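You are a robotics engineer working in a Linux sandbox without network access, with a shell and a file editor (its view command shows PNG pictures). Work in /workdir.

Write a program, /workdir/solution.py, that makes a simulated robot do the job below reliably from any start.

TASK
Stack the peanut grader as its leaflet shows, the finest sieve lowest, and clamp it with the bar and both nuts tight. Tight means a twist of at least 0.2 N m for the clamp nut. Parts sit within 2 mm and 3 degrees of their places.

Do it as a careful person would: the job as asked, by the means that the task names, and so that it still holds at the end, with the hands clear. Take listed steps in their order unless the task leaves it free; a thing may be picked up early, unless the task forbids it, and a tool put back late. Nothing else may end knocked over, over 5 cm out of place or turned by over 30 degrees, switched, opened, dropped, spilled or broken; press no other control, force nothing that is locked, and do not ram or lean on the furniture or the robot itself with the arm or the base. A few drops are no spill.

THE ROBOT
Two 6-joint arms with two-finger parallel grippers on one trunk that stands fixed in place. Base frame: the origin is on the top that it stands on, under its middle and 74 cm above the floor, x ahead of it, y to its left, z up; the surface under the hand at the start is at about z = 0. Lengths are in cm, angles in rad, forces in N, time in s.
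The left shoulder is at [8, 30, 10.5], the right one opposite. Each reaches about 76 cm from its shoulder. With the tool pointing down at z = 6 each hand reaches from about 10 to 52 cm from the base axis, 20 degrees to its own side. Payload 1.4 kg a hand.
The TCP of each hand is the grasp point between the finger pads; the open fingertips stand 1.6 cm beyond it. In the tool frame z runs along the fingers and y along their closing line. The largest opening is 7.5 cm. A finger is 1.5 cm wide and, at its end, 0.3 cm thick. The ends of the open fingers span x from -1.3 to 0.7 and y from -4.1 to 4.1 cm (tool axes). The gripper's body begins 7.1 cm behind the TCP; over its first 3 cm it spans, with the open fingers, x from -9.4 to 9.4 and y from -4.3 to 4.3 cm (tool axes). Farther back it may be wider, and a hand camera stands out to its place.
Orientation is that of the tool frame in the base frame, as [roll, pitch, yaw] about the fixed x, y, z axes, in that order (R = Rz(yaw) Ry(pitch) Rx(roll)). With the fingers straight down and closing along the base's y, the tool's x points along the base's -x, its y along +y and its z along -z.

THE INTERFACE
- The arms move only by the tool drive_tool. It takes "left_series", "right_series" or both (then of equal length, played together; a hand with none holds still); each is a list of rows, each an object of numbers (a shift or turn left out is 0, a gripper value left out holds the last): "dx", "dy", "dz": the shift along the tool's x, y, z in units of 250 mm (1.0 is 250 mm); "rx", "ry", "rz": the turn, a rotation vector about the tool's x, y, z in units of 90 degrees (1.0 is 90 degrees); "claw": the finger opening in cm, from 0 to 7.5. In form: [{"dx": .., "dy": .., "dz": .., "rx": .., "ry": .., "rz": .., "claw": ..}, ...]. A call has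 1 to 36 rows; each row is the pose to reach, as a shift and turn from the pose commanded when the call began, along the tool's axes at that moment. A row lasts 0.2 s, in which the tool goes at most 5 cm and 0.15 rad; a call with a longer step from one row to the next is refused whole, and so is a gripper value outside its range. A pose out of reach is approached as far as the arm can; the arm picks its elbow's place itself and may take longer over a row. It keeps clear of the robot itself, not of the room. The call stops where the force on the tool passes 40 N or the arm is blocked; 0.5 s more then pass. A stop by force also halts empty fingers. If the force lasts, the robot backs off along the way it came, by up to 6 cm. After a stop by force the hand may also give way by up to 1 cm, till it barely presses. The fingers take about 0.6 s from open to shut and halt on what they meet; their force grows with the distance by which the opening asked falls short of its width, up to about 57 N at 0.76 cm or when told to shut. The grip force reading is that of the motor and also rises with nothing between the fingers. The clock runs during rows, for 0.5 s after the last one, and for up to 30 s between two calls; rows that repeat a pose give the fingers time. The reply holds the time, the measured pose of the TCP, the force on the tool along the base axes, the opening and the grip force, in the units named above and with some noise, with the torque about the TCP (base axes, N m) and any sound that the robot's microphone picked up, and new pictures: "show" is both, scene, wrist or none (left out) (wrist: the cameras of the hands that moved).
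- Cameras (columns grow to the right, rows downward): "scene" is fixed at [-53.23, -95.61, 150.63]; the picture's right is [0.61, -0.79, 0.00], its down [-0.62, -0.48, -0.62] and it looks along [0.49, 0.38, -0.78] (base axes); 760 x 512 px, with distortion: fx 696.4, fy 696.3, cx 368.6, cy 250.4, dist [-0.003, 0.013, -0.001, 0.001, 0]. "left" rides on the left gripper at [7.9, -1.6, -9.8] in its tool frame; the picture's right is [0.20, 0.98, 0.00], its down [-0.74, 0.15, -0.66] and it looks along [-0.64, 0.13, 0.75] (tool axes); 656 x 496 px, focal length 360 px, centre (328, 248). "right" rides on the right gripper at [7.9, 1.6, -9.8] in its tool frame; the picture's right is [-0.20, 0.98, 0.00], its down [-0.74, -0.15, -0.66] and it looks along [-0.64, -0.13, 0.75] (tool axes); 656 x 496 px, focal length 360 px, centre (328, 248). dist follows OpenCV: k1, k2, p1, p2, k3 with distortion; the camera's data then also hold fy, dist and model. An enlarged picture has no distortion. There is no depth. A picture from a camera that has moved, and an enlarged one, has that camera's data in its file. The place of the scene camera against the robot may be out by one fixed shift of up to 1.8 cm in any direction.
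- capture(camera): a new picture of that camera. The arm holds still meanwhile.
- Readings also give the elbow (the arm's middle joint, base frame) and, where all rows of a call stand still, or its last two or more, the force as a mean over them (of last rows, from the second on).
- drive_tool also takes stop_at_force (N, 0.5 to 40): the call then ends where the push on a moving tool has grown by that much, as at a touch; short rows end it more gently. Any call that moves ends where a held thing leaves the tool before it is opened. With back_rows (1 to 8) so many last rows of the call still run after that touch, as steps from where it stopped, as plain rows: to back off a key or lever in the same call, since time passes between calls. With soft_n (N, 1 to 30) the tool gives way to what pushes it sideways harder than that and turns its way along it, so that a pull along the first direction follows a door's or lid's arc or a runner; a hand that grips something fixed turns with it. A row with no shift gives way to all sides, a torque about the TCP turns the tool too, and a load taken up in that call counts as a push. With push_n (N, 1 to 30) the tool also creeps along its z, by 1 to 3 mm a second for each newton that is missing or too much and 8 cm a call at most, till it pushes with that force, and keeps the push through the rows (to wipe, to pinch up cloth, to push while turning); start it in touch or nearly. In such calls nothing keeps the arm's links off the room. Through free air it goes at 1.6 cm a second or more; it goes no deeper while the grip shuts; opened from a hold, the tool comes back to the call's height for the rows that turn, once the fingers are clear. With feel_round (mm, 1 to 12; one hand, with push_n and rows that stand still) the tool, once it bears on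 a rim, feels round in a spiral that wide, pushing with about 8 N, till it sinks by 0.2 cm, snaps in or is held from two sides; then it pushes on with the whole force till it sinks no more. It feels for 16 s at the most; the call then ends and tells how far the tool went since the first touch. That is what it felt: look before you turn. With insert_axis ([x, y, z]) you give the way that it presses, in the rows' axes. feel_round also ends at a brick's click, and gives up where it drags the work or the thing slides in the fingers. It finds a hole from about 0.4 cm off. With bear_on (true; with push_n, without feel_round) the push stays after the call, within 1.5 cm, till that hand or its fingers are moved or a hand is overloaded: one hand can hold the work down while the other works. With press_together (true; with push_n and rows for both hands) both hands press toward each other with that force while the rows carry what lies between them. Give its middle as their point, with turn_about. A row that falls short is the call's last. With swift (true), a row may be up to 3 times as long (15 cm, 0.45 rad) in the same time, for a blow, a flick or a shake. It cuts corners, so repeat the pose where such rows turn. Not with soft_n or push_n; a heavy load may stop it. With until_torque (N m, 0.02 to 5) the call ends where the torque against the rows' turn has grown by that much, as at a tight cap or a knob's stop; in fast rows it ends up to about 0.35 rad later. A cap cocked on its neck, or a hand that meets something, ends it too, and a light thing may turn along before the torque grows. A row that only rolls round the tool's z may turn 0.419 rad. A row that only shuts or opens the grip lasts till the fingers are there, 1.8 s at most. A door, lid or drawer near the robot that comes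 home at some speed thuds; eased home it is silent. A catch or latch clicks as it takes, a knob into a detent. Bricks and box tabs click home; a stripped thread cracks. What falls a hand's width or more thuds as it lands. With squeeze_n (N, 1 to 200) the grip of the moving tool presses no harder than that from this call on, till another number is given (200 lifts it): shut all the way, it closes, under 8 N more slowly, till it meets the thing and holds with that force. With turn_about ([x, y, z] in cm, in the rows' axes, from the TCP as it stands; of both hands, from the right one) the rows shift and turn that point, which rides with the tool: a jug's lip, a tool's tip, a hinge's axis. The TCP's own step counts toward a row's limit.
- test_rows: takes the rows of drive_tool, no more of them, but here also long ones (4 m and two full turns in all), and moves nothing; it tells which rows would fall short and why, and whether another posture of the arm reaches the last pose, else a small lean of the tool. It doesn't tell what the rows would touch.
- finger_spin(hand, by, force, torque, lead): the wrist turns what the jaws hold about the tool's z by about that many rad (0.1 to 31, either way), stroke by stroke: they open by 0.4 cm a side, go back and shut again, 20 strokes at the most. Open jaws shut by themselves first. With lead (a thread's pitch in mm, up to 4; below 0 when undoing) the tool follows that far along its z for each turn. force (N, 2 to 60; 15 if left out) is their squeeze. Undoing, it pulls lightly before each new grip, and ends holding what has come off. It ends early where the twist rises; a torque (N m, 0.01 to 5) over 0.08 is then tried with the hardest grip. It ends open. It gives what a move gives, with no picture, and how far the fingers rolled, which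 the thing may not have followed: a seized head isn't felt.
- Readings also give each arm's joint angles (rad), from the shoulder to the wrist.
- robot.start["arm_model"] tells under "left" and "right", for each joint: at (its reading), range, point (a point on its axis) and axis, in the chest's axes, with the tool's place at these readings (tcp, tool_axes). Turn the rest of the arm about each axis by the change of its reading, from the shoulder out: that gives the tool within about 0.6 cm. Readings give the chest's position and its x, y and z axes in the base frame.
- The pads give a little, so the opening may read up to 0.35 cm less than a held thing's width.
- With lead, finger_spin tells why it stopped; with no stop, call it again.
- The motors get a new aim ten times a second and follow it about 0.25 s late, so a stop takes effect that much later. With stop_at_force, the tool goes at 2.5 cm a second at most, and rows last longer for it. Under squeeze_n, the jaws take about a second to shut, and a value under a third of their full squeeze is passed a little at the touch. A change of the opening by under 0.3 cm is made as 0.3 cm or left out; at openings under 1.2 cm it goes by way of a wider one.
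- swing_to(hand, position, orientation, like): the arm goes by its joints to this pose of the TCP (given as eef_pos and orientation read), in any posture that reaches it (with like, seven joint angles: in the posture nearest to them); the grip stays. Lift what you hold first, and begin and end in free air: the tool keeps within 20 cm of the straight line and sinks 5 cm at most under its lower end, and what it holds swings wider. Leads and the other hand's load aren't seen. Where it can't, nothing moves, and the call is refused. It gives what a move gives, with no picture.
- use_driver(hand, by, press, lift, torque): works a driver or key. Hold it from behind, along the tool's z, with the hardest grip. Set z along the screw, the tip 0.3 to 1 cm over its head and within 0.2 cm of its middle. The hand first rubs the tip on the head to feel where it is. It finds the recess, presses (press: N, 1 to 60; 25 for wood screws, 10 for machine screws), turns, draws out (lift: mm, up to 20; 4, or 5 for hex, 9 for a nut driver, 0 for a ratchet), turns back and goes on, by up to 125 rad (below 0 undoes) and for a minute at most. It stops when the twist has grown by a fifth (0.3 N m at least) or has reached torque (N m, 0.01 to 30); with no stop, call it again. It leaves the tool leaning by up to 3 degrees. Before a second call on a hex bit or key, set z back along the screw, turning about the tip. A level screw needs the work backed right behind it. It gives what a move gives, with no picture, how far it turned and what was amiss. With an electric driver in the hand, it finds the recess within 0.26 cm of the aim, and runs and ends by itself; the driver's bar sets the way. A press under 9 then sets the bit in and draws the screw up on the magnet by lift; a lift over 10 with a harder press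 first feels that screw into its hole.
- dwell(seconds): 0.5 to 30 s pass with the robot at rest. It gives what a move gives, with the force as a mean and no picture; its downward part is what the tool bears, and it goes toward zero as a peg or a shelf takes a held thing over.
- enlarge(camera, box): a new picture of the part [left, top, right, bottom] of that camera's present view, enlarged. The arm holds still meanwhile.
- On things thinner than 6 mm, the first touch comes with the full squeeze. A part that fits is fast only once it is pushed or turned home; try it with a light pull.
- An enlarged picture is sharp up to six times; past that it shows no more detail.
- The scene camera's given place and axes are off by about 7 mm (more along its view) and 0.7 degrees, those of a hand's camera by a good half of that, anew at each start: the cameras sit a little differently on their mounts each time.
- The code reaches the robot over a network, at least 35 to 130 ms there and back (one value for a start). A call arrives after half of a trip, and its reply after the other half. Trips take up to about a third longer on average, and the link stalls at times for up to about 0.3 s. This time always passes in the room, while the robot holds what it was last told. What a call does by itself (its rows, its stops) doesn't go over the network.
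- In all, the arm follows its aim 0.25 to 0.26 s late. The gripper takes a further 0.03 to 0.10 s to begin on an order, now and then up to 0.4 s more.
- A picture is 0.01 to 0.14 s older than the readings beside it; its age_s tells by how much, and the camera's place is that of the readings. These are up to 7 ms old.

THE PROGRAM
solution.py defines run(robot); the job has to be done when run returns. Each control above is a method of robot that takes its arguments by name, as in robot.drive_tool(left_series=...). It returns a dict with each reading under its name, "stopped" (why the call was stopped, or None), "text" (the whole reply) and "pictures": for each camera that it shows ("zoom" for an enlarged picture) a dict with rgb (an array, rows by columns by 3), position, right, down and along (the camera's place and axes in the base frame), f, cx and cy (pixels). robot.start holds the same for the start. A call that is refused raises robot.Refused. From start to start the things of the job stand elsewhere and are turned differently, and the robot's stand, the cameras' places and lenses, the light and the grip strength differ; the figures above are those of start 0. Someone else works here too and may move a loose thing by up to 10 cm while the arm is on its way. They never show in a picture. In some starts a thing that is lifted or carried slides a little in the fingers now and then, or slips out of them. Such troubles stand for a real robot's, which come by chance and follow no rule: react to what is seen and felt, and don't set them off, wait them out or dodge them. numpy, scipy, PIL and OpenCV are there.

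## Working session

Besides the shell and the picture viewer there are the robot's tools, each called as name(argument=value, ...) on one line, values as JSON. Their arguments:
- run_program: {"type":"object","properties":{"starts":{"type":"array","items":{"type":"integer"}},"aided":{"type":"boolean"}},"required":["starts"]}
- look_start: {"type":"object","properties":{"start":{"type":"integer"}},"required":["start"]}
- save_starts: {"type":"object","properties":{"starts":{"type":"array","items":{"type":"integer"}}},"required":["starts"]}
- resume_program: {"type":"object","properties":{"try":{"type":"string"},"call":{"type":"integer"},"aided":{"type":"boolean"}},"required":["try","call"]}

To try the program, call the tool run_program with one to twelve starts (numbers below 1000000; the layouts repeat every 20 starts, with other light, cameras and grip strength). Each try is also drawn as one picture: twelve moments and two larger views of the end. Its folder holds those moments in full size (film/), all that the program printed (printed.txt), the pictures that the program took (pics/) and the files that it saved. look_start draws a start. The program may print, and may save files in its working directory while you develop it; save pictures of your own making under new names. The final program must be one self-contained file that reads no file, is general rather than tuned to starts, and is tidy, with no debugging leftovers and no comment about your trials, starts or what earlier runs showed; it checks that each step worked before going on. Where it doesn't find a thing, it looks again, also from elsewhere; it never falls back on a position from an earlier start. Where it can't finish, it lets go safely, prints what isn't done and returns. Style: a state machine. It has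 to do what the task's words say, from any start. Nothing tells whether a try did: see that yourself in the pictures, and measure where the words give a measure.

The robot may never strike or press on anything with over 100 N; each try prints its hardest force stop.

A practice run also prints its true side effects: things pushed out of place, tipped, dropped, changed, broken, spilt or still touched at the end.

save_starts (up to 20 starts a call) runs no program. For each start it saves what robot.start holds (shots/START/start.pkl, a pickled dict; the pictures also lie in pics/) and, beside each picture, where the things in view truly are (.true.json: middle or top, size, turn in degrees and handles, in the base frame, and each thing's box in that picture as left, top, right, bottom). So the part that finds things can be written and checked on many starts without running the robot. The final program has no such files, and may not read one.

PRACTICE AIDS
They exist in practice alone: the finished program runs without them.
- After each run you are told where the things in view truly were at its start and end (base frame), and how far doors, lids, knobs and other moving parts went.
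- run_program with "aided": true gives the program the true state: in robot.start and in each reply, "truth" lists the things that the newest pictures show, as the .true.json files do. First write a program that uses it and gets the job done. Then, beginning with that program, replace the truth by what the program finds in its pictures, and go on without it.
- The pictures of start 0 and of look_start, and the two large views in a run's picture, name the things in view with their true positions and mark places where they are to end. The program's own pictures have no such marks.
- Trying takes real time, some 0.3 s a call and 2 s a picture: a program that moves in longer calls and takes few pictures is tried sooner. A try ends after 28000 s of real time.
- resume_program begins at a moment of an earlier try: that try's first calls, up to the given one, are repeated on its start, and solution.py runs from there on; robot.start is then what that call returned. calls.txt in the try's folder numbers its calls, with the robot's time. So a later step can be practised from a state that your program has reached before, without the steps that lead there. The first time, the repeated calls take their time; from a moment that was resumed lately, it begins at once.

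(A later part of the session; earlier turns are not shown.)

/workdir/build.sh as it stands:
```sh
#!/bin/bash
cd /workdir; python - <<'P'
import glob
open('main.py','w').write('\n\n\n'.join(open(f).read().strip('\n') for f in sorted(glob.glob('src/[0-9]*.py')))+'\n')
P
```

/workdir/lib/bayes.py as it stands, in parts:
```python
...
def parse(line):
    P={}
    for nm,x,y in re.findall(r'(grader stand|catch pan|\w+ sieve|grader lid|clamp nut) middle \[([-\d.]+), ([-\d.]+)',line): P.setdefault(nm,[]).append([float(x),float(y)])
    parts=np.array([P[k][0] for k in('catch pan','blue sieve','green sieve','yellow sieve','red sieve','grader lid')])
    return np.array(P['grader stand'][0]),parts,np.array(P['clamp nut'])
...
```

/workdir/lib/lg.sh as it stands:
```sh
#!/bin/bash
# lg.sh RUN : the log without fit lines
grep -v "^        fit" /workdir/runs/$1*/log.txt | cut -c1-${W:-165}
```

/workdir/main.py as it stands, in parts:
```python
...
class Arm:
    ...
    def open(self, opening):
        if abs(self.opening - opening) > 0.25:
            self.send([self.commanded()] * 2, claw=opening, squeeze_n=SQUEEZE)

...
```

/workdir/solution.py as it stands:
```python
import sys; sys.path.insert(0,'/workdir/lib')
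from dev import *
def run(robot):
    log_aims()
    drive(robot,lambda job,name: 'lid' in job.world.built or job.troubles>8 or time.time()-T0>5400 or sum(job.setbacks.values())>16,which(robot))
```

```bash
cd /workdir && for r in 163 172 176; do echo == $r; W=170 lib/lg.sh 050_start$r | grep -v "piece\|shut\|settle\|relax" | awk '/^reach (green|yellow)/{p=1} /^reach red/{p=0} p' | grep -v "^grasp\|^carry\|^choose\|^reach\|^inspect" | sed 's/load \[[^]]*\]//; s/goal.*//' | awk '/sight/{ if (prev=="carry") next } {print}' | cut -c1-135 | grep -v "TRUE \[ *-\?[0-9.]* *-\?\(7\|11\|10\|12\)\.[0-9]* " | head -60; done
```

```text
== 163
    plan green right lean 40 side -1.0 pick -25 place [-25.  40.] final True 
align green [144] t=338 cpu=56 real=489
    sight [145] [-0.07  0.16 -1.86] [ 0.03 -0.24  0.04]  F [-3.6, -4.8, -5.0] TRUE [0.21 0.08 8.75] tilt 0
    sight [152] [ 0.04 -0.14 -1.16] [-0.08 -0.35 -0.14]  F [1.5, 2.0, 2.0] TRUE [-0.08  0.21  7.95] tilt 0
    sight [158] [ 0.08  0.   -0.87] [ 0.13 -0.26 -0.14]  F [1.3, 0.9, -2.6] TRUE [-0.01  0.14  7.75] tilt 0
lower green [158] t=354 cpu=57 real=516
    sight [160] [-0.15 -0.17 -0.07] [ 0.01  0.86 -0.19]  F [-0.4, 1.5, 5.2] TRUE [0.06 0.22 6.95] tilt 0
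centre green [160] t=357 cpu=58 real=526
    sight [163] [-0.25  0.03 -0.17] [-0.19 -0.4  -0.16]  F [-0.8, -0.6, 1.8] TRUE [0.07 0.07 7.05] tilt 0
    sight [169] [-0.02  0.04 -0.19] [-0.26 -0.06  1.03]  F [1.6, 0.9, 1.5] TRUE [ 0.01 -0.14  6.85] tilt 0
release green [169] t=368 cpu=59 real=571
    placed [173] green [ 0.03 -0.22  6.83] tilt 0.4 TRUE [ 0.01 -0.14  6.85] tilt 0
    placed [176] green [ 0.   -0.19  6.81] tilt 0.3 TRUE [ 0.01 -0.14  6.85] tilt 0
    AIM green right left [-0.02  0.04 -0.19] found [-0.14 -0.15 -0.08] -> [0.1  0.06 0.  ]
    plan green right lean 40 side -1.0 pick -30 place [-25.  40.] final True 
align green [187] t=408 cpu=61 real=616
    sight [188] [ 0.2   0.08 -2.85] [0.33 1.53 0.32]  F [0.3, -0.5, -4.2] TRUE [-0.28 -0.16  9.75] tilt 0
    sight [195] [ 0.15 -0.08 -0.97] [ 0.39 -0.09 -0.11]  F [-0.8, 0.1, -3.7] TRUE [-0.28 -0.01  7.85] tilt 0
    sight [198] [-0.01 -0.02 -1.07] [ 0.13 -0.18  0.16]  F [-2.5, -0.8, -3.3] TRUE [-0.07  0.07  7.95] tilt 0
lower green [198] t=422 cpu=62 real=643
    sight [200] [0.01 0.04 0.05] [-0.15  0.45 -0.1 ]  F [-0.9, 1.1, 7.0] TRUE [-0.07  0.07  6.85] tilt 0
release green [201] t=426 cpu=62 real=658
    placed [205] green [-0.07  0.04  6.86] tilt 0.2 TRUE [-0.07  0.07  6.85] tilt 0
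    plan yellow right lean 40 side -1.0 pick 65 place [-20.  40.] final True 
align yellow [222] t=468 cpu=65 real=705
    sight [223] [ 0.09  0.01 -1.97] [-0.07  0.4   0.13]  F [-4.4, -5.2, -3.5] TRUE [ 0.   -0.   11.55] tilt 0
    sight [230] [ 0.   -0.08 -1.11] [ 0.29 -0.18  0.24]  F [-2.3, -1.7, -2.2] TRUE [-0.01  0.14 10.75] tilt 0
lower yellow [230] t=477 cpu=66 real=721
    sight [232] [-0.06 -0.17 -0.02] [-0.24  0.92 -0.96]  F [0.0, 3.5, 6.1] TRUE [-0.16  0.28  9.65] tilt 0
centre yellow [232] t=480 cpu=67 real=731
    sight [234] [ 0.07 -0.07 -0.23] [ 0.02 -0.19 -0.31]  F [-4.5, -2.2, -3.8] TRUE [-0.07  0.07  9.85] tilt 0
    sight [236] [ 0.02  0.   -0.25] [ 0.08 -0.13  0.09]  F [0.0, 0.8, 1.4] TRUE [-0.07  0.07  9.85] tilt 0
release yellow [236] t=485 cpu=67 real=746
    placed [240] yellow [-0.    0.03  9.61] tilt 0.1 TRUE [-0.01  0.14  9.65] tilt 0
== 172
    plan green right lean 40 side -1.0 pick -5 place [25. 40.] final True 
align green [146] t=324 cpu=55 real=449
    sight [147] [-0.07  0.17 -1.86] [-0.13  0.12 -0.09]  F [-7.3, -8.2, -5.6] TRUE [-0.08  0.3   8.75] tilt 0
    sight [153] [-0.01 -0.01 -1.  ] [ 0.26 -0.23  0.15]  F [5.8, 5.4, 1.4] TRUE [-0.09  0.11  7.85] tilt 0
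lower green [153] t=332 cpu=55 real=461
    sight [155] [-0.05 -0.13  0.06] [ 0.36  0.32 -0.01]  F [5.5, 5.6, 3.7] TRUE [-0.2   0.01  6.85] tilt 0
centre green [155] t=335 cpu=56 real=469
    sight [162] [-0.05 -0.12 -0.06] [-0.41 -0.38 -0.41]  F [0.2, 1.3, -0.8] TRUE [0.   0.   7.05] tilt 0
    sight [168] [-0.04 -0.01 -0.15] [-0.07  0.19  1.09]  F [3.4, 2.3, -1.2] TRUE [0.01 0.2  7.05] tilt 0
release green [168] t=350 cpu=57 real=522
    placed [172] green [-0.02 -0.17  6.8 ] tilt 0.1 TRUE [0.01 0.2  6.85] tilt 0
    placed [175] green [-0.02 -0.16  6.9 ] tilt 0.2 TRUE [0.01 0.2  6.85] tilt 0
    AIM green right left [-0.04 -0.01 -0.15] found [-0.01 -0.17 -0.05] -> [0.03 0.1  0.  ]
    plan green right lean 40 side -1.0 pick 25 place [25. 40.] final True 
align green [185] t=391 cpu=59 real=563
    sight [186] [ 0.08  0.17 -2.85] [-1.72  0.54 -0.18]  F [1.1, -2.4, -4.4] TRUE [0.11 0.19 9.75] tilt 0
    sight [192] [ 0.14  0.09 -1.15] [0.32 0.12 0.43]  F [0.3, -0.8, -2.0] TRUE [-0.1   0.01  7.85] tilt 0
    sight [198] [-0.   -0.07 -1.  ] [ 0.54  0.16 -0.35]  F [-4.6, -4.3, -2.3] TRUE [-0.01 -0.1   7.95] tilt 0
lower green [198] t=406 cpu=60 real=586
    sight [200] [0.05 0.01 0.  ] [-0.   -0.21 -0.68]  F [5.4, 5.9, 3.3] TRUE [ 0.09 -0.11  6.85] tilt 0
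release green [201] t=410 cpu=60 real=600
    placed [205] green [-0.08  0.12  6.84] tilt 0.2 TRUE [ 0.09 -0.11  6.85] tilt 0
    plan yellow right lean 40 side -1.0 pick 70 place [30. 40.] final True 
align yellow [224] t=456 cpu=64 real=651
    sight [225] [ 0.2   0.15 -1.73] [-0.05 -0.3  -0.02]  F [-6.6, -8.8, -4.8] TRUE [ 0.11  0.09 11.35] tilt 0
    sight [232] [-0.05  0.1  -0.97] [0.38 0.08 0.12]  F [-0.7, -1.0, -2.8] TRUE [-0.09  0.11 10.55] tilt 0
lower yellow [232] t=465 cpu=64 real=666
    sight [234] [ 0.13 -0.11 -0.06] [-0.2   0.6  -0.42]  F [5.6, 6.1, 4.4] TRUE [-0.2  -0.09  9.65] tilt 0
centre yellow [234] t=468 cpu=64 real=675
    sight [241] [ 0.11 -0.04 -0.26] [ 0.01 -0.71 -0.4 ]  F [4.5, 4.2, 2.9] TRUE [-0.2  -0.09  9.85] tilt 0
    sight [247] [ 0.14  0.01 -0.13] [ 0.25  0.63 -0.09]  F [3.2, 4.8, 0.5] TRUE [-0.2   0.01  9.65] tilt 0
release yellow [247] t=482 cpu=65 real=725
    placed [251] yellow [0.17 0.05 9.8 ] tilt 0.2 TRUE [-0.2   0.01  9.65] tilt 0
    placed [254] yellow [ 0.24 -0.02  9.61] tilt 0.4 TRUE [-0.2   0.01  9.65] tilt 0
    AIM yellow right left [ 0.14  0.01 -0.13] found [0.2  0.02 0.06] -> [-0.21 -0.02  0.  ]
    plan yellow left lean 40 side 1.0 pick -30 place [-25.  40.] final True 
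align yellow [264] t=519 cpu=67 real=762
    sight [265] [-0.13 -0.03 -3.24] [ 0.46 -0.41  0.12]  F [-4.7, 2.4, -3.9] TRUE [-0.2   0.01 12.85] tilt 0
    sight [272] [-0.05  0.05 -0.97] [0.49 0.35 0.17]  F [-4.2, 1.4, -1.9] TRUE [ 0.    0.   10.55] tilt 0
lower yellow [272] t=529 cpu=68 real=776
    sight [274] [-0.12  0.03  0.02] [ 0.4   0.65 -0.37]  F [1.2, 0.3, 5.9] TRUE [0.   0.   9.65] tilt 0
centre yellow [274] t=532 cpu=68 real=785
    sight [281] [-0.05  0.02 -0.03] [-0.43 -0.31  0.63]  F [1.2, -1.2, -2.5] TRUE [ 0.1  -0.01  9.65] tilt 0
release yellow [281] t=540 cpu=69 real=811
    placed [285] yellow [-0.16  0.07  9.62] tilt 0.2 TRUE [ 0.1  -0.01  9.65] tilt 0
== 176
    plan green right lean 40 side 1.0 pick 10 place [65. 40.] final True 
align green [143] t=339 cpu=65 real=479
    sight [144] [ 0.48  0.38 -1.52] [ 0.9  -1.3   0.07]  F [-6.5, -4.8, -3.0] TRUE [ 0.29 -0.51  8.35] tilt 0
    sight [151] [ 0.06 -0.02 -0.96] [-0.23 -0.25  0.24]  F [-2.3, -2.0, -3.2] TRUE [-0.1  -0.1   7.75] tilt 0
lower green [151] t=348 cpu=65 real=494
    sight [153] [-0.1  -0.1  -0.06] [-0.47  0.35  0.49]  F [0.5, -0.3, 8.8] TRUE [-0.1   0.1   6.85] tilt 0
centre green [153] t=351 cpu=66 real=505
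    sight [156] [-0.04 -0.07 -0.07] [-0.09  0.28 -0.12]  F [2.6, 4.0, 0.2] TRUE [-0.1   0.    6.95] tilt 0
release green [156] t=355 cpu=66 real=513
    placed [160] green [-0.19  0.04  6.88] tilt 0.2 TRUE [-0.2   0.    6.85] tilt 0
    placed [163] green [-0.15  0.    6.81] tilt 0.2 TRUE [-0.2   0.    6.85] tilt 0
    AIM green right left [-0.04 -0.07 -0.07] found [ 0.02  0.17 -0.05] -> [ 0.01 -0.06  0.  ]
    plan green left lean 40 side -1.0 pick -65 place [-65.  40.] final True 
align green [174] t=397 cpu=68 real=554
    sight [175] [-0.13  0.06 -3.46] [1.92 1.63 0.29]  F [0.4, -0.4, -3.4] TRUE [-0.1  -0.09 10.35] tilt 3
    sight [182] [ 0.01 -0.04 -0.94] [ 0.2  -0.29  0.09]  F [1.9, -1.8, -1.6] TRUE [-0.1  -0.1   7.85] tilt 0
lower green [182] t=407 cpu=69 real=569
    sight [184] [-0.04 -0.02 -0.1 ] [ 0.05 -0.02 -0.58]  F [0.8, -0.3, 5.4] TRUE [0.   0.1  6.95] tilt 0
release green [185] t=411 cpu=70 real=582
    placed [189] green [-0.02  0.1   6.87] tilt 0.2 TRUE [0.   0.1  6.85] tilt 0
    plan yellow right lean 20 side 1.0 pick 115 place [110.  20.] final True 
align yellow [208] t=455 cpu=73 real=631
    sight [209] [-0.15 -0.06 -1.64] [ 0.29 -0.09 -0.01]  F [-6.6, -5.9, -5.1] TRUE [-0.1   0.1  11.35] tilt 0
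    sight [213] [-0.09  0.01 -1.1 ] [0.11 0.18 0.05]  F [-3.5, -2.1, -5.1] TRUE [-0.    0.   10.75] tilt 0
lower yellow [213] t=460 cpu=73 real=640
    sight [215] [-0.08  0.01  0.01] [ 0.08 -0.01  0.09]  F [7.9, 4.0, 4.6] TRUE [-0.    0.    9.65] tilt 0
release yellow [216] t=464 cpu=74 real=653
    placed [220] yellow [-0.01  0.07  9.62] tilt 0.1 TRUE [-0.    0.    9.65] tilt 0
```

```bash
cd /workdir && for d in runs/0[3-5]*; do if [ -f $d/log.txt ]; then n=$(grep -c "TROUBLE.*\(left the tool\|not in the hand\)" $d/log.txt); if [ $n -gt 0 ]; then echo "$d: $(grep -B400 "TROUBLE.*\(left the tool\|not in the hand\)" $d/log.txt | grep "^[a-z_]* [a-z ]* \[\|TROUBLE" | grep -B1 "TROUBLE.*\(left the tool\|not in the hand\)" | grep -v "TROUBLE\|^--" | cut -d'[' -f1 | tr '\n' ';') | $(tail -1 $d/printed.txt | cut -c1-110)"; fi; fi; done; ls -d runs/0[3-5]* | wc -l; grep -l "left the tool" runs/049*/calls.txt
```

```text
runs/032_start17:     sight ; | built 6 tight 0 setbacks {'red': 1, 'bar': 14} calls 1211 t 1797.1 cpu 89
runs/032_start18:     sight ; | built 5 tight 0 setbacks {'pan': 3} calls 546 t 916.2 cpu 74
runs/032_start9:       ; | built 8 tight 1 setbacks {'second nut': 2} calls 495 t 1021.5 cpu 100
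runs/033_start0:     shut ;    sight ;    sight ;thread bar ; | built 6 tight 0 setbacks {} calls 479 t 880.2 cpu 75
runs/033_start2:     sight ;      ;    shut ; | built 6 tight 0 setbacks {'blue': 1, 'green': 1, 'bar': 7} calls 1017 t 1611.8 cpu 114
runs/033_start3:     shut ;      ;    shut ;    sight ; | built 6 tight 0 setbacks {'pan': 16, 'yellow': 2, 'bar': 1} calls 1272 t 2036.9 cpu 161
runs/033_start7: carry bar ;    sight ; | built 6 tight 0 setbacks {'yellow': 1, 'lid': 2} calls 635 t 1227.2 cpu 103
runs/037_start0:     sight ; | built 6 tight 0 setbacks {'green': 1, 'red': 1, 'bar': 7} calls 818 t 1626.9 cpu 128
runs/037_start10:       ; | built 6 tight 0 setbacks {'red': 1, 'lid': 4} calls 436 t 901.7 cpu 82
runs/037_start2: carry bar ; | built 6 tight 0 setbacks {'bar': 2} calls 465 t 977.0 cpu 130
runs/037_start8:     sight ;thread bar ;carry bar ; | built 6 tight 0 setbacks {'bar': 3} calls 464 t 916.8 cpu 97
runs/038_start0:     sight ; | built 9 tight 2 setbacks {'green': 2} calls 518 t 956.9 cpu 74
runs/038_start11:       ; | built 9 tight 2 setbacks {'blue': 2} calls 447 t 874.6 cpu 70
runs/038_start2:       ; | built 9 tight 2 setbacks {} calls 479 t 925.5 cpu 80
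runs/038_start3:     felt ; | built 6 tight 0 setbacks {'bar': 7} calls 807 t 1305.9 cpu 108
runs/038_start8:     felt ; | built 6 tight 0 setbacks {} calls 389 t 726.3 cpu 67
runs/040_start70:     felt ; | built 6 tight 0 setbacks {'green': 1, 'yellow': 1, 'bar': 9} calls 901 t 1696.4 cpu 164
runs/040_start83:     felt ; | built 7 tight 0 setbacks {'blue': 1} calls 483 t 906.9 cpu 114
runs/040_start86:       ; | built 3 tight 0 setbacks {} calls 380 t 1093.2 cpu 197
runs/042_start112:     felt ;carry second nut ;carry second nut ; | built 9 tight 2 setbacks {'yellow': 1, 'second nut': 2} calls 1175 t 2164.7 cpu 103
runs/042_start126:     sight ; | built 9 tight 2 setbacks {'yellow': 1} calls 818 t 1600.3 cpu 96
runs/045_start109:       ; | built 8 tight 1 setbacks {'second nut': 4} calls 643 t 1243.5 cpu 120
runs/046_start129:     sight ;    sight ;    sight ;carry second nut ; | built 8 tight 1 setbacks {'lid': 1, 'second nut': 3} calls 796 t 1611.5 cpu 149
runs/046_start150:       ; | built 8 tight 1 setbacks {'first nut': 5, 'second nut': 11} calls 1108 t 2396.9 cpu 294
runs/050_start169:       ; | built 6 tight 0 setbacks {'blue': 2, 'red': 1} calls 385 t 756.8 cpu 102
101
```

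```bash
cd /workdir && for r in 040_start86 046_start150 045_start109; do echo == $r; cat runs/$r/printed.txt | cut -c1-170 | head -14; done; grep -n "left the tool" -B6 -A12 runs/040_start86/log.txt | grep -v "fit \|settle" | cut -c1-170 | head -40
```

```text
== 040_start86
mode 2
[67] grasp: right arm: stopped in row 4 (right hand): the held thing left the tool; the commanded pose is now the measured one
[215] find: the yellow is nowhere to be seen
[247] find: the yellow is nowhere to be seen
[280] find: the yellow is nowhere to be seen
[313] find: the yellow is nowhere to be seen
[345] find: the yellow is nowhere to be seen
[378] find: the yellow is nowhere to be seen
END pan [0.  0.  1.4] blu [-36.19   3.77  -0.18] gre [ 0.11 -0.09  6.9 ] yel [ 0.01 -0.1   4.2 ] red [-31.56 -22.12  -0.  ] lid [ 39.42 -12.45   0.  ] bar [ -1.47 -31.02 
built 3 tight 0 setbacks {} calls 380 t 1093.2 cpu 197
== 046_start150
[478] start_nut: the first nut does not go in
[883] reach: no grip reaches the second nut
[920] find: the second nut is nowhere to be seen
[952] find: the second nut is nowhere to be seen
[985] find: the second nut is nowhere to be seen
[1013] reach: no grip reaches the tumbled second nut
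[1083] grasp: the left hand is held back
[1085] recover: left arm: stopped in row 1 (left hand): the held thing left the tool; the commanded pose is now the measured one
[1105] grasp: the second nut has moved
END pan [0.  0.  1.4] blu [ 0.1  -0.01  4.2 ] gre [ 0.1  -0.01  6.9 ] yel [ 0.2  -0.02  9.7 ] red [ 0.3  -0.04 12.4 ] lid [ 0.4  -0.05 15.2 ] bar [ 0.  0. 18.] fir [14.8 
built 8 tight 1 setbacks {'first nut': 5, 'second nut': 11} calls 1108 t 2396.9 cpu 294
== 045_start109
[573] turn_nut: right arm: stopped in row 4 (right hand): the held thing left the tool; the commanded pose is now the measured one
[632] carry: the right hand does not reach that far
[634] carry: the right hand does not reach that far
[636] carry: the right hand does not reach that far
[637] recover: the right hand finds no free way
[638] recover: the right hand finds no free way
[639] recover: the right hand finds no free way
[640] recover: the right hand finds no free way
[641] recover: the right hand finds no free way
[642] recover: the right hand does not reach that far
END pan [-0.   0.   1.4] blu [-0.   0.   4.2] gre [-0.1   0.01  6.9 ] yel [-0.09  0.11  9.7 ] red [-0.19  0.12 12.4 ] lid [-0.19  0.12 15.2 ] bar [-0.09  0.11 18.  ] fir 
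built 8 tight 1 setbacks {'second nut': 4} calls 643 t 1243.5 cpu 120
423-grasp pan [62] t=198 cpu=52 real=286
426-    shut [66] 0.35
427:      [67 drive_tool] stopped in row 4 (right hand): the held thing left the tool; the commanded pose is now the measured one stopped in row 4 (right hand): the held 
428:  TROUBLE right arm: stopped in row 4 (right hand): the held thing left the tool; the commanded pose is now the measured one
429-recover pan [67] t=206 cpu=52 real=297
430-choose pan [70] t=210 cpu=52 real=301
438-find pan [72] t=216 cpu=52 real=307
```

```bash
cd /workdir && ./build.sh && cp main.py solution.py && cp main.py final_051.py && rm -rf src_bak_051 && cp -r src src_bak_051 && md5sum solution.py && python - <<'EOF'
import ast,re
s=open('/workdir/solution.py').read(); ast.parse(s)
print(len(s.splitlines()), max(len(l) for l in s.splitlines()), re.findall(r'open\(["\']|pickle|truth|print\(',s))
EOF
du -sh runs; df -h /workdir | tail -1
```

```text
68e565cd00a969606d13b7265a89bc01  solution.py
2644 135 ['print(']
16G	runs
/dev/vda        252G   17G   65G  21% /
```

run_program(starts=[220,222,224,225,226,227,229])

```text
start 220: the program ran to its end; ended at 1617 s after 837 calls; force stops 0; side effects: none; picture: runs/051_start220/film.png
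truly, at the start (base frame, cm): grader stand middle [35.7, -25.6, 11.4], turned -92.0 degrees; catch pan middle [26.8, -42.5, 2.9], turned -91.0 degrees; blue sieve middle [47.1, 1.8, 2.9], turned -96.0 degrees; green sieve middle [42.5, -58.5, 2.9], turned 142.0 degrees; yellow sieve middle [27.4, -8.5, 2.9], turned -91.0 degrees; red sieve middle [30.2, 4.9, 2.9], turned -91.0 degrees; grader lid middle [25.9, -58.3, 2.6], turned 142.0 degrees; clamp bar middle [23.1, -25.5, 1.8], turned -91.0 degrees; clamp nut middle [19.5, 1.8, 1.9], turned 116.0 degrees; clamp nut middle [35.3, -40.9, 1.9], turned -165.0 degrees; peanut grader board middle [35.6, -25.7, 0.6], turned -91.0 degrees; peanut grader leaflet middle [64.2, -30.0, 13.3], turned -90.0 degrees
truly, at the end (base frame, cm): grader stand middle [35.7, -25.6, 11.4], turned -92.0 degrees; catch pan middle [35.7, -25.7, 4.3], turned -27.0 degrees; blue sieve middle [35.7, -25.7, 7.1], turned -173.0 degrees; green sieve middle [35.7, -25.7, 9.8], turned -110.0 degrees; yellow sieve middle [35.7, -25.6, 12.6], turned -76.0 degrees; red sieve middle [35.6, -25.6, 15.3], turned -101.0 degrees; grader lid middle [35.7, -25.7, 17.8], turned -158.0 degrees; clamp bar middle [35.7, -25.7, 19.8], turned 88.0 degrees; clamp nut middle [35.9, -18.6, 21.1], turned 96.0 degrees; clamp nut middle [35.5, -32.6, 21.1], turned -124.0 degrees; peanut grader board middle [35.6, -25.7, 0.6], turned -91.0 degrees; peanut grader leaflet middle [64.2, -30.0, 13.3], turned -90.0 degrees
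The grader is stacked and clamped.

start 222: the program ran to its end; ended at 1566 s after 836 calls; force stops 0; side effects: none; picture: runs/051_start222/film.png
truly, at the start (base frame, cm): grader stand middle [37.0, -15.0, 11.4], turned -90.0 degrees; catch pan middle [24.0, -36.1, 2.9], turned 9.0 degrees; blue sieve middle [45.4, 10.3, 2.9], turned -132.0 degrees; green sieve middle [47.4, -40.6, 2.9], turned -175.0 degrees; yellow sieve middle [19.3, 0.8, 2.8], turned 90.0 degrees; red sieve middle [26.4, 13.9, 2.9], turned -169.0 degrees; grader lid middle [26.4, -50.0, 2.6], turned 66.0 degrees; clamp bar middle [24.6, -17.0, 1.8], turned 113.0 degrees; clamp nut middle [36.9, 22.8, 1.9], turned 166.0 degrees; clamp nut middle [37.7, -32.3, 1.9], turned 45.0 degrees; peanut grader board middle [37.0, -15.0, 0.6], turned -90.0 degrees; peanut grader leaflet middle [64.2, -15.0, 13.3], turned -90.0 degrees
truly, at the end (base frame, cm): grader stand middle [37.0, -15.0, 11.4], turned -90.0 degrees; catch pan middle [37.0, -15.0, 4.3], turned 145.0 degrees; blue sieve middle [36.9, -15.0, 7.1], turned 166.0 degrees; green sieve middle [37.0, -15.0, 9.8], turned -94.0 degrees; yellow sieve middle [37.0, -15.0, 12.6], turned 15.0 degrees; red sieve middle [37.0, -14.9, 15.3], turned -177.0 degrees; grader lid middle [37.0, -14.9, 17.8], turned 121.0 degrees; clamp bar middle [37.0, -15.0, 19.8], turned 90.0 degrees; clamp nut middle [37.0, -22.0, 21.1], turned 147.0 degrees; clamp nut middle [37.0, -8.0, 21.1], turned 101.0 degrees; peanut grader board middle [37.0, -15.0, 0.6], turned -90.0 degrees
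The grader is stacked and clamped.

start 224: the program ran to its end; ended at 1553 s after 784 calls; force stops 0; side effects: none; picture: runs/051_start224/film.png
truly, at the start (base frame, cm): grader stand middle [37.0, 0.0, 11.4], turned -90.0 degrees; catch pan middle [20.8, -17.5, 2.9], turned 94.0 degrees; blue sieve middle [51.4, 30.0, 2.9], turned -151.0 degrees; green sieve middle [49.5, -29.6, 2.9], turned -153.0 degrees; yellow sieve middle [21.8, 16.5, 2.9], turned 165.0 degrees; red sieve middle [36.0, 28.2, 2.9], turned -167.0 degrees; grader lid middle [26.7, -35.6, 2.6], turned 82.0 degrees; clamp bar middle [19.8, -4.2, 1.8], turned -43.0 degrees; clamp nut middle [21.9, 30.2, 1.9], turned 135.0 degrees; clamp nut middle [46.2, -16.4, 1.9], turned 38.0 degrees; peanut grader board middle [37.0, 0.0, 0.6], turned -90.0 degrees; peanut grader leaflet middle [64.2, 0.0, 13.3], turned -90.0 degrees
truly, at the end (base frame, cm): grader stand middle [37.0, 0.0, 11.4], turned -90.0 degrees; catch pan middle [37.0, 0.0, 4.3], turned 139.0 degrees; blue sieve middle [37.0, 0.0, 7.1], turned 162.0 degrees; green sieve middle [37.0, 0.0, 9.8], turned -89.0 degrees; yellow sieve middle [37.0, -0.1, 12.6], turned 148.0 degrees; red sieve middle [36.9, -0.1, 15.3], turned 121.0 degrees; grader lid middle [36.9, -0.1, 17.8], turned -168.0 degrees; clamp bar middle [37.0, 0.1, 19.8], turned -90.0 degrees; clamp nut middle [37.0, 7.0, 21.1], turned -166.0 degrees; clamp nut middle [37.0, -7.0, 21.1], turned 90.0 degrees
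The grader is stacked and clamped.

start 225: the program ran to its end; ended at 1557 s after 754 calls; force stops 0; side effects: none; picture: runs/051_start225/film.png
truly, at the start (base frame, cm): grader stand middle [42.2, 2.8, 11.4], turned -81.0 degrees; catch pan middle [22.9, -20.3, 2.9], turned 19.0 degrees; blue sieve middle [40.7, 30.0, 2.9], turned 161.0 degrees; green sieve middle [46.6, -31.8, 2.9], turned 175.0 degrees; yellow sieve middle [21.3, 18.4, 2.9], turned 89.0 degrees; red sieve middle [24.9, 31.9, 2.9], turned -100.0 degrees; grader lid middle [30.5, -38.0, 2.6], turned 29.0 degrees; clamp bar middle [21.7, -5.9, 1.8], turned -137.0 degrees; clamp nut middle [46.3, 15.9, 1.9], turned -179.0 degrees; clamp nut middle [37.9, -21.9, 1.9], turned 152.0 degrees; peanut grader board middle [33.4, -1.7, 0.6], turned -86.0 degrees; peanut grader leaflet middle [64.2, 0.0, 13.3], turned -90.0 degrees
truly, at the end (base frame, cm): grader stand middle [42.2, 2.8, 11.4], turned -81.0 degrees; catch pan middle [42.2, 2.8, 4.3], turned 62.0 degrees; blue sieve middle [42.1, 2.7, 7.1], turned 80.0 degrees; green sieve middle [42.1, 2.8, 9.8], turned -110.0 degrees; yellow sieve middle [42.1, 2.8, 12.6], turned 7.0 degrees; red sieve middle [42.1, 2.7, 15.3], turned 168.0 degrees; grader lid middle [42.2, 2.7, 17.8], turned 94.0 degrees; clamp bar middle [42.1, 2.7, 19.8], turned -81.0 degrees; clamp nut middle [41.1, 9.7, 21.1], turned -76.0 degrees; clamp nut middle [43.3, -4.1, 21.1], turned -161.0 degrees
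The grader is stacked and clamped.

start 226: the program ran to its end; ended at 1567 s after 805 calls; force stops 0; side effects: none; picture: runs/051_start226/film.png
truly, at the start (base frame, cm): grader stand middle [44.4, 0.1, 11.4], turned -96.0 degrees; catch pan middle [28.5, -17.0, 2.9], turned -90.0 degrees; blue sieve middle [52.2, 35.7, 2.7], turned 166.0 degrees; green sieve middle [45.0, -26.3, 2.9], turned -74.0 degrees; yellow sieve middle [30.9, 7.7, 2.9], turned 90.0 degrees; red sieve middle [25.7, 33.8, 2.9], turned -157.0 degrees; grader lid middle [27.9, -37.8, 2.6], turned -116.0 degrees; clamp bar middle [13.7, 4.8, 0.6], turned -110.0 degrees; clamp nut middle [40.4, 14.1, 1.9], turned 169.0 degrees; clamp nut middle [31.2, -27.6, 1.9], turned 156.0 degrees; peanut grader board middle [37.0, 0.0, 0.6], turned -90.0 degrees; peanut grader leaflet middle [64.7, -1.4, 13.3], turned -90.0 degrees
truly, at the end (base frame, cm): grader stand middle [44.4, 0.1, 11.4], turned -96.0 degrees; catch pan middle [44.4, 0.1, 4.3], turned -59.0 degrees; blue sieve middle [44.4, 0.1, 7.1], turned 89.0 degrees; green sieve middle [44.4, 0.1, 9.8], turned -23.0 degrees; yellow sieve middle [44.3, 0.1, 12.6], turned 88.0 degrees; red sieve middle [44.3, 0.0, 15.3], turned 132.0 degrees; grader lid middle [44.3, 0.0, 17.8], turned -136.0 degrees; clamp bar middle [44.4, 0.1, 19.8], turned 84.0 degrees; clamp nut middle [45.1, 7.1, 21.1], turned -142.0 degrees; clamp nut middle [43.7, -6.9, 21.1], turned -136.0 degrees
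The grader is stacked and clamped.

start 227: the program ran to its end; ended at 1832 s after 973 calls; force stops 0; side effects: none; picture: runs/051_start227/film.png
truly, at the start (base frame, cm): grader stand middle [42.0, 1.1, 11.4], turned -91.0 degrees; catch pan middle [25.1, -18.6, 2.9], turned -180.0 degrees; blue sieve middle [43.7, 40.1, 2.9], turned -104.0 degrees; green sieve middle [37.4, -18.1, 2.9], turned -178.0 degrees; yellow sieve middle [20.0, 18.2, 2.9], turned 118.0 degrees; red sieve middle [21.3, 35.8, 2.9], turned -91.0 degrees; grader lid middle [26.7, -33.1, 2.5], turned -151.0 degrees; clamp bar middle [24.4, -0.3, 1.8], turned 46.0 degrees; clamp nut middle [34.6, 16.2, 1.9], turned 0.0 degrees; clamp nut middle [46.8, -17.8, 1.9], turned 178.0 degrees; peanut grader board middle [33.4, 5.3, 0.6], turned -92.0 degrees; peanut grader leaflet middle [63.9, 7.2, 13.3], turned -91.0 degrees
truly, at the end (base frame, cm): grader stand middle [42.0, 1.1, 11.4], turned -91.0 degrees; catch pan middle [41.9, 1.0, 4.3], turned -132.0 degrees; blue sieve middle [41.8, 1.0, 7.1], turned 177.0 degrees; green sieve middle [41.8, 1.1, 9.8], turned -149.0 degrees; yellow sieve middle [41.8, 1.1, 12.6], turned 79.0 degrees; red sieve middle [41.9, 1.1, 15.3], turned 170.0 degrees; grader lid middle [41.9, 1.1, 17.8], turned -91.0 degrees; clamp bar middle [41.9, 1.0, 19.8], turned 88.0 degrees; clamp nut middle [41.8, -5.9, 21.1], turned 9.0 degrees; clamp nut middle [42.1, 8.1, 21.1], turned -75.0 degrees
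The grader is stacked and clamped.

start 229: the program ran to its end; ended at 1961 s after 1056 calls; force stops 0; side effects: none; picture: runs/051_start229/film.png
truly, at the start (base frame, cm): grader stand middle [43.3, -3.4, 11.4], turned 5.0 degrees; catch pan middle [28.5, -17.0, 2.9], turned -90.0 degrees; blue sieve middle [45.0, 30.5, 2.9], turned -90.0 degrees; green sieve middle [50.2, -30.4, 2.9], turned 28.0 degrees; yellow sieve middle [32.1, 21.2, 2.9], turned -169.0 degrees; red sieve middle [30.8, 37.4, 2.9], turned -173.0 degrees; grader lid middle [29.4, -30.4, 2.6], turned 36.0 degrees; clamp bar middle [13.0, -9.5, 0.6], turned -87.0 degrees; clamp nut middle [54.7, 30.8, 1.3], turned 149.0 degrees; clamp nut middle [39.5, -23.7, 1.9], turned 9.0 degrees; peanut grader board middle [37.0, 0.0, 0.6], turned -90.0 degrees; peanut grader leaflet middle [64.2, 0.0, 13.3], turned -90.0 degrees
truly, at the end (base frame, cm): grader stand middle [43.3, -3.4, 11.4], turned 5.0 degrees; catch pan middle [43.3, -3.4, 4.3], turned -100.0 degrees; blue sieve middle [43.3, -3.4, 7.1], turned -63.0 degrees; green sieve middle [43.2, -3.5, 9.8], turned 62.0 degrees; yellow sieve middle [43.2, -3.5, 12.6], turned 163.0 degrees; red sieve middle [43.2, -3.4, 15.3], turned 146.0 degrees; grader lid middle [43.2, -3.5, 17.8], turned 81.0 degrees; clamp bar middle [43.4, -3.4, 19.8], turned -175.0 degrees; clamp nut middle [50.3, -2.8, 21.1], turned -180.0 degrees; clamp nut middle [36.3, -4.1, 21.1], turned 72.0 degrees
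The grader is stacked and clamped.
```

```bash
cd /workdir && md5sum solution.py final_051.py && cat > ends051.txt <<'EOF'
220 grader stand middle [35.7, -25.6 catch pan middle [35.7, -25.7 blue sieve middle [35.7, -25.7 green sieve middle [35.7, -25.7 yellow sieve middle [35.7, -25.6 red sieve middle [35.6, -25.6 grader lid middle [35.7, -25.7 clamp nut middle [35.9, -18.6 clamp nut middle [35.5, -32.6
222 grader stand middle [37.0, -15.0 catch pan middle [37.0, -15.0 blue sieve middle [36.9, -15.0 green sieve middle [37.0, -15.0 yellow sieve middle [37.0, -15.0 red sieve middle [37.0, -14.9 grader lid middle [37.0, -14.9 clamp nut middle [37.0, -22.0 clamp nut middle [37.0, -8.0
224 grader stand middle [37.0, 0.0 catch pan middle [37.0, 0.0 blue sieve middle [37.0, 0.0 green sieve middle [37.0, 0.0 yellow sieve middle [37.0, -0.1 red sieve middle [36.9, -0.1 grader lid middle [36.9, -0.1 clamp nut middle [37.0, 7.0 clamp nut middle [37.0, -7.0
225 grader stand middle [42.2, 2.8 catch pan middle [42.2, 2.8 blue sieve middle [42.1, 2.7 green sieve middle [42.1, 2.8 yellow sieve middle [42.1, 2.8 red sieve middle [42.1, 2.7 grader lid middle [42.2, 2.7 clamp nut middle [41.1, 9.7 clamp nut middle [43.3, -4.1
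226 grader stand middle [44.4, 0.1 catch pan middle [44.4, 0.1 blue sieve middle [44.4, 0.1 green sieve middle [44.4, 0.1 yellow sieve middle [44.3, 0.1 red sieve middle [44.3, 0.0 grader lid middle [44.3, 0.0 clamp nut middle [45.1, 7.1 clamp nut middle [43.7, -6.9
227 grader stand middle [42.0, 1.1 catch pan middle [41.9, 1.0 blue sieve middle [41.8, 1.0 green sieve middle [41.8, 1.1 yellow sieve middle [41.8, 1.1 red sieve middle [41.9, 1.1 grader lid middle [41.9, 1.1 clamp nut middle [41.8, -5.9 clamp nut middle [42.1, 8.1
229 grader stand middle [43.3, -3.4 catch pan middle [43.3, -3.4 blue sieve middle [43.3, -3.4 green sieve middle [43.2, -3.5 yellow sieve middle [43.2, -3.5 red sieve middle [43.2, -3.4 grader lid middle [43.2, -3.5 clamp nut middle [50.3, -2.8 clamp nut middle [36.3, -4.1
EOF
python lib/bayes.py ends051.txt | head -7; for d in runs/051*; do echo $d $(grep -ci "left the tool\|thud\|crack" $d/calls.txt); done; head -3 runs/051_start227/calls.txt | cut -c1-200; ls runs/051_start227 runs/051_start227/film
```

```text
68e565cd00a969606d13b7265a89bc01  solution.py
68e565cd00a969606d13b7265a89bc01  final_051.py
220 112 mean offsets [0.1  0.09 0.09 0.04 0.08 0.08] max 0.12 P(>0.2) 0.00
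222 211 mean offsets [0.04 0.09 0.04 0.04 0.09 0.09] max 0.12 P(>0.2) 0.00
224 123 mean offsets [0.04 0.05 0.05 0.09 0.12 0.13] max 0.14 P(>0.2) 0.03
225 56 mean offsets [0.04 0.1  0.1  0.1  0.11 0.08] max 0.13 P(>0.2) 0.00
226 116 mean offsets [0.04 0.05 0.05 0.09 0.12 0.12] max 0.14 P(>0.2) 0.01
227 23 mean offsets [0.13 0.18 0.16 0.17 0.08 0.08] max 0.20 P(>0.2) 0.36
229 34 mean offsets [0.05 0.03 0.1  0.12 0.1  0.1 ] max 0.13 P(>0.2) 0.01
runs/051_start220 0
runs/051_start222 0
runs/051_start224 0
runs/051_start225 0
runs/051_start226 0
runs/051_start227 0
runs/051_start229 0
1 1.2 s swing_to
2 2.6 s drive_tool
3 6.0 s drive_tool
runs/051_start227:
calls.txt
film
film.png
pics
printed.txt
solution.py

runs/051_start227/film:
00_0s.png
01_42s.png
02_112s.png
03_182s.png
04_293s.png
05_416s.png
06_642s.png
07_886s.png
08_1097s.png
09_1284s.png
10_1585s.png
11_1832s.png
```

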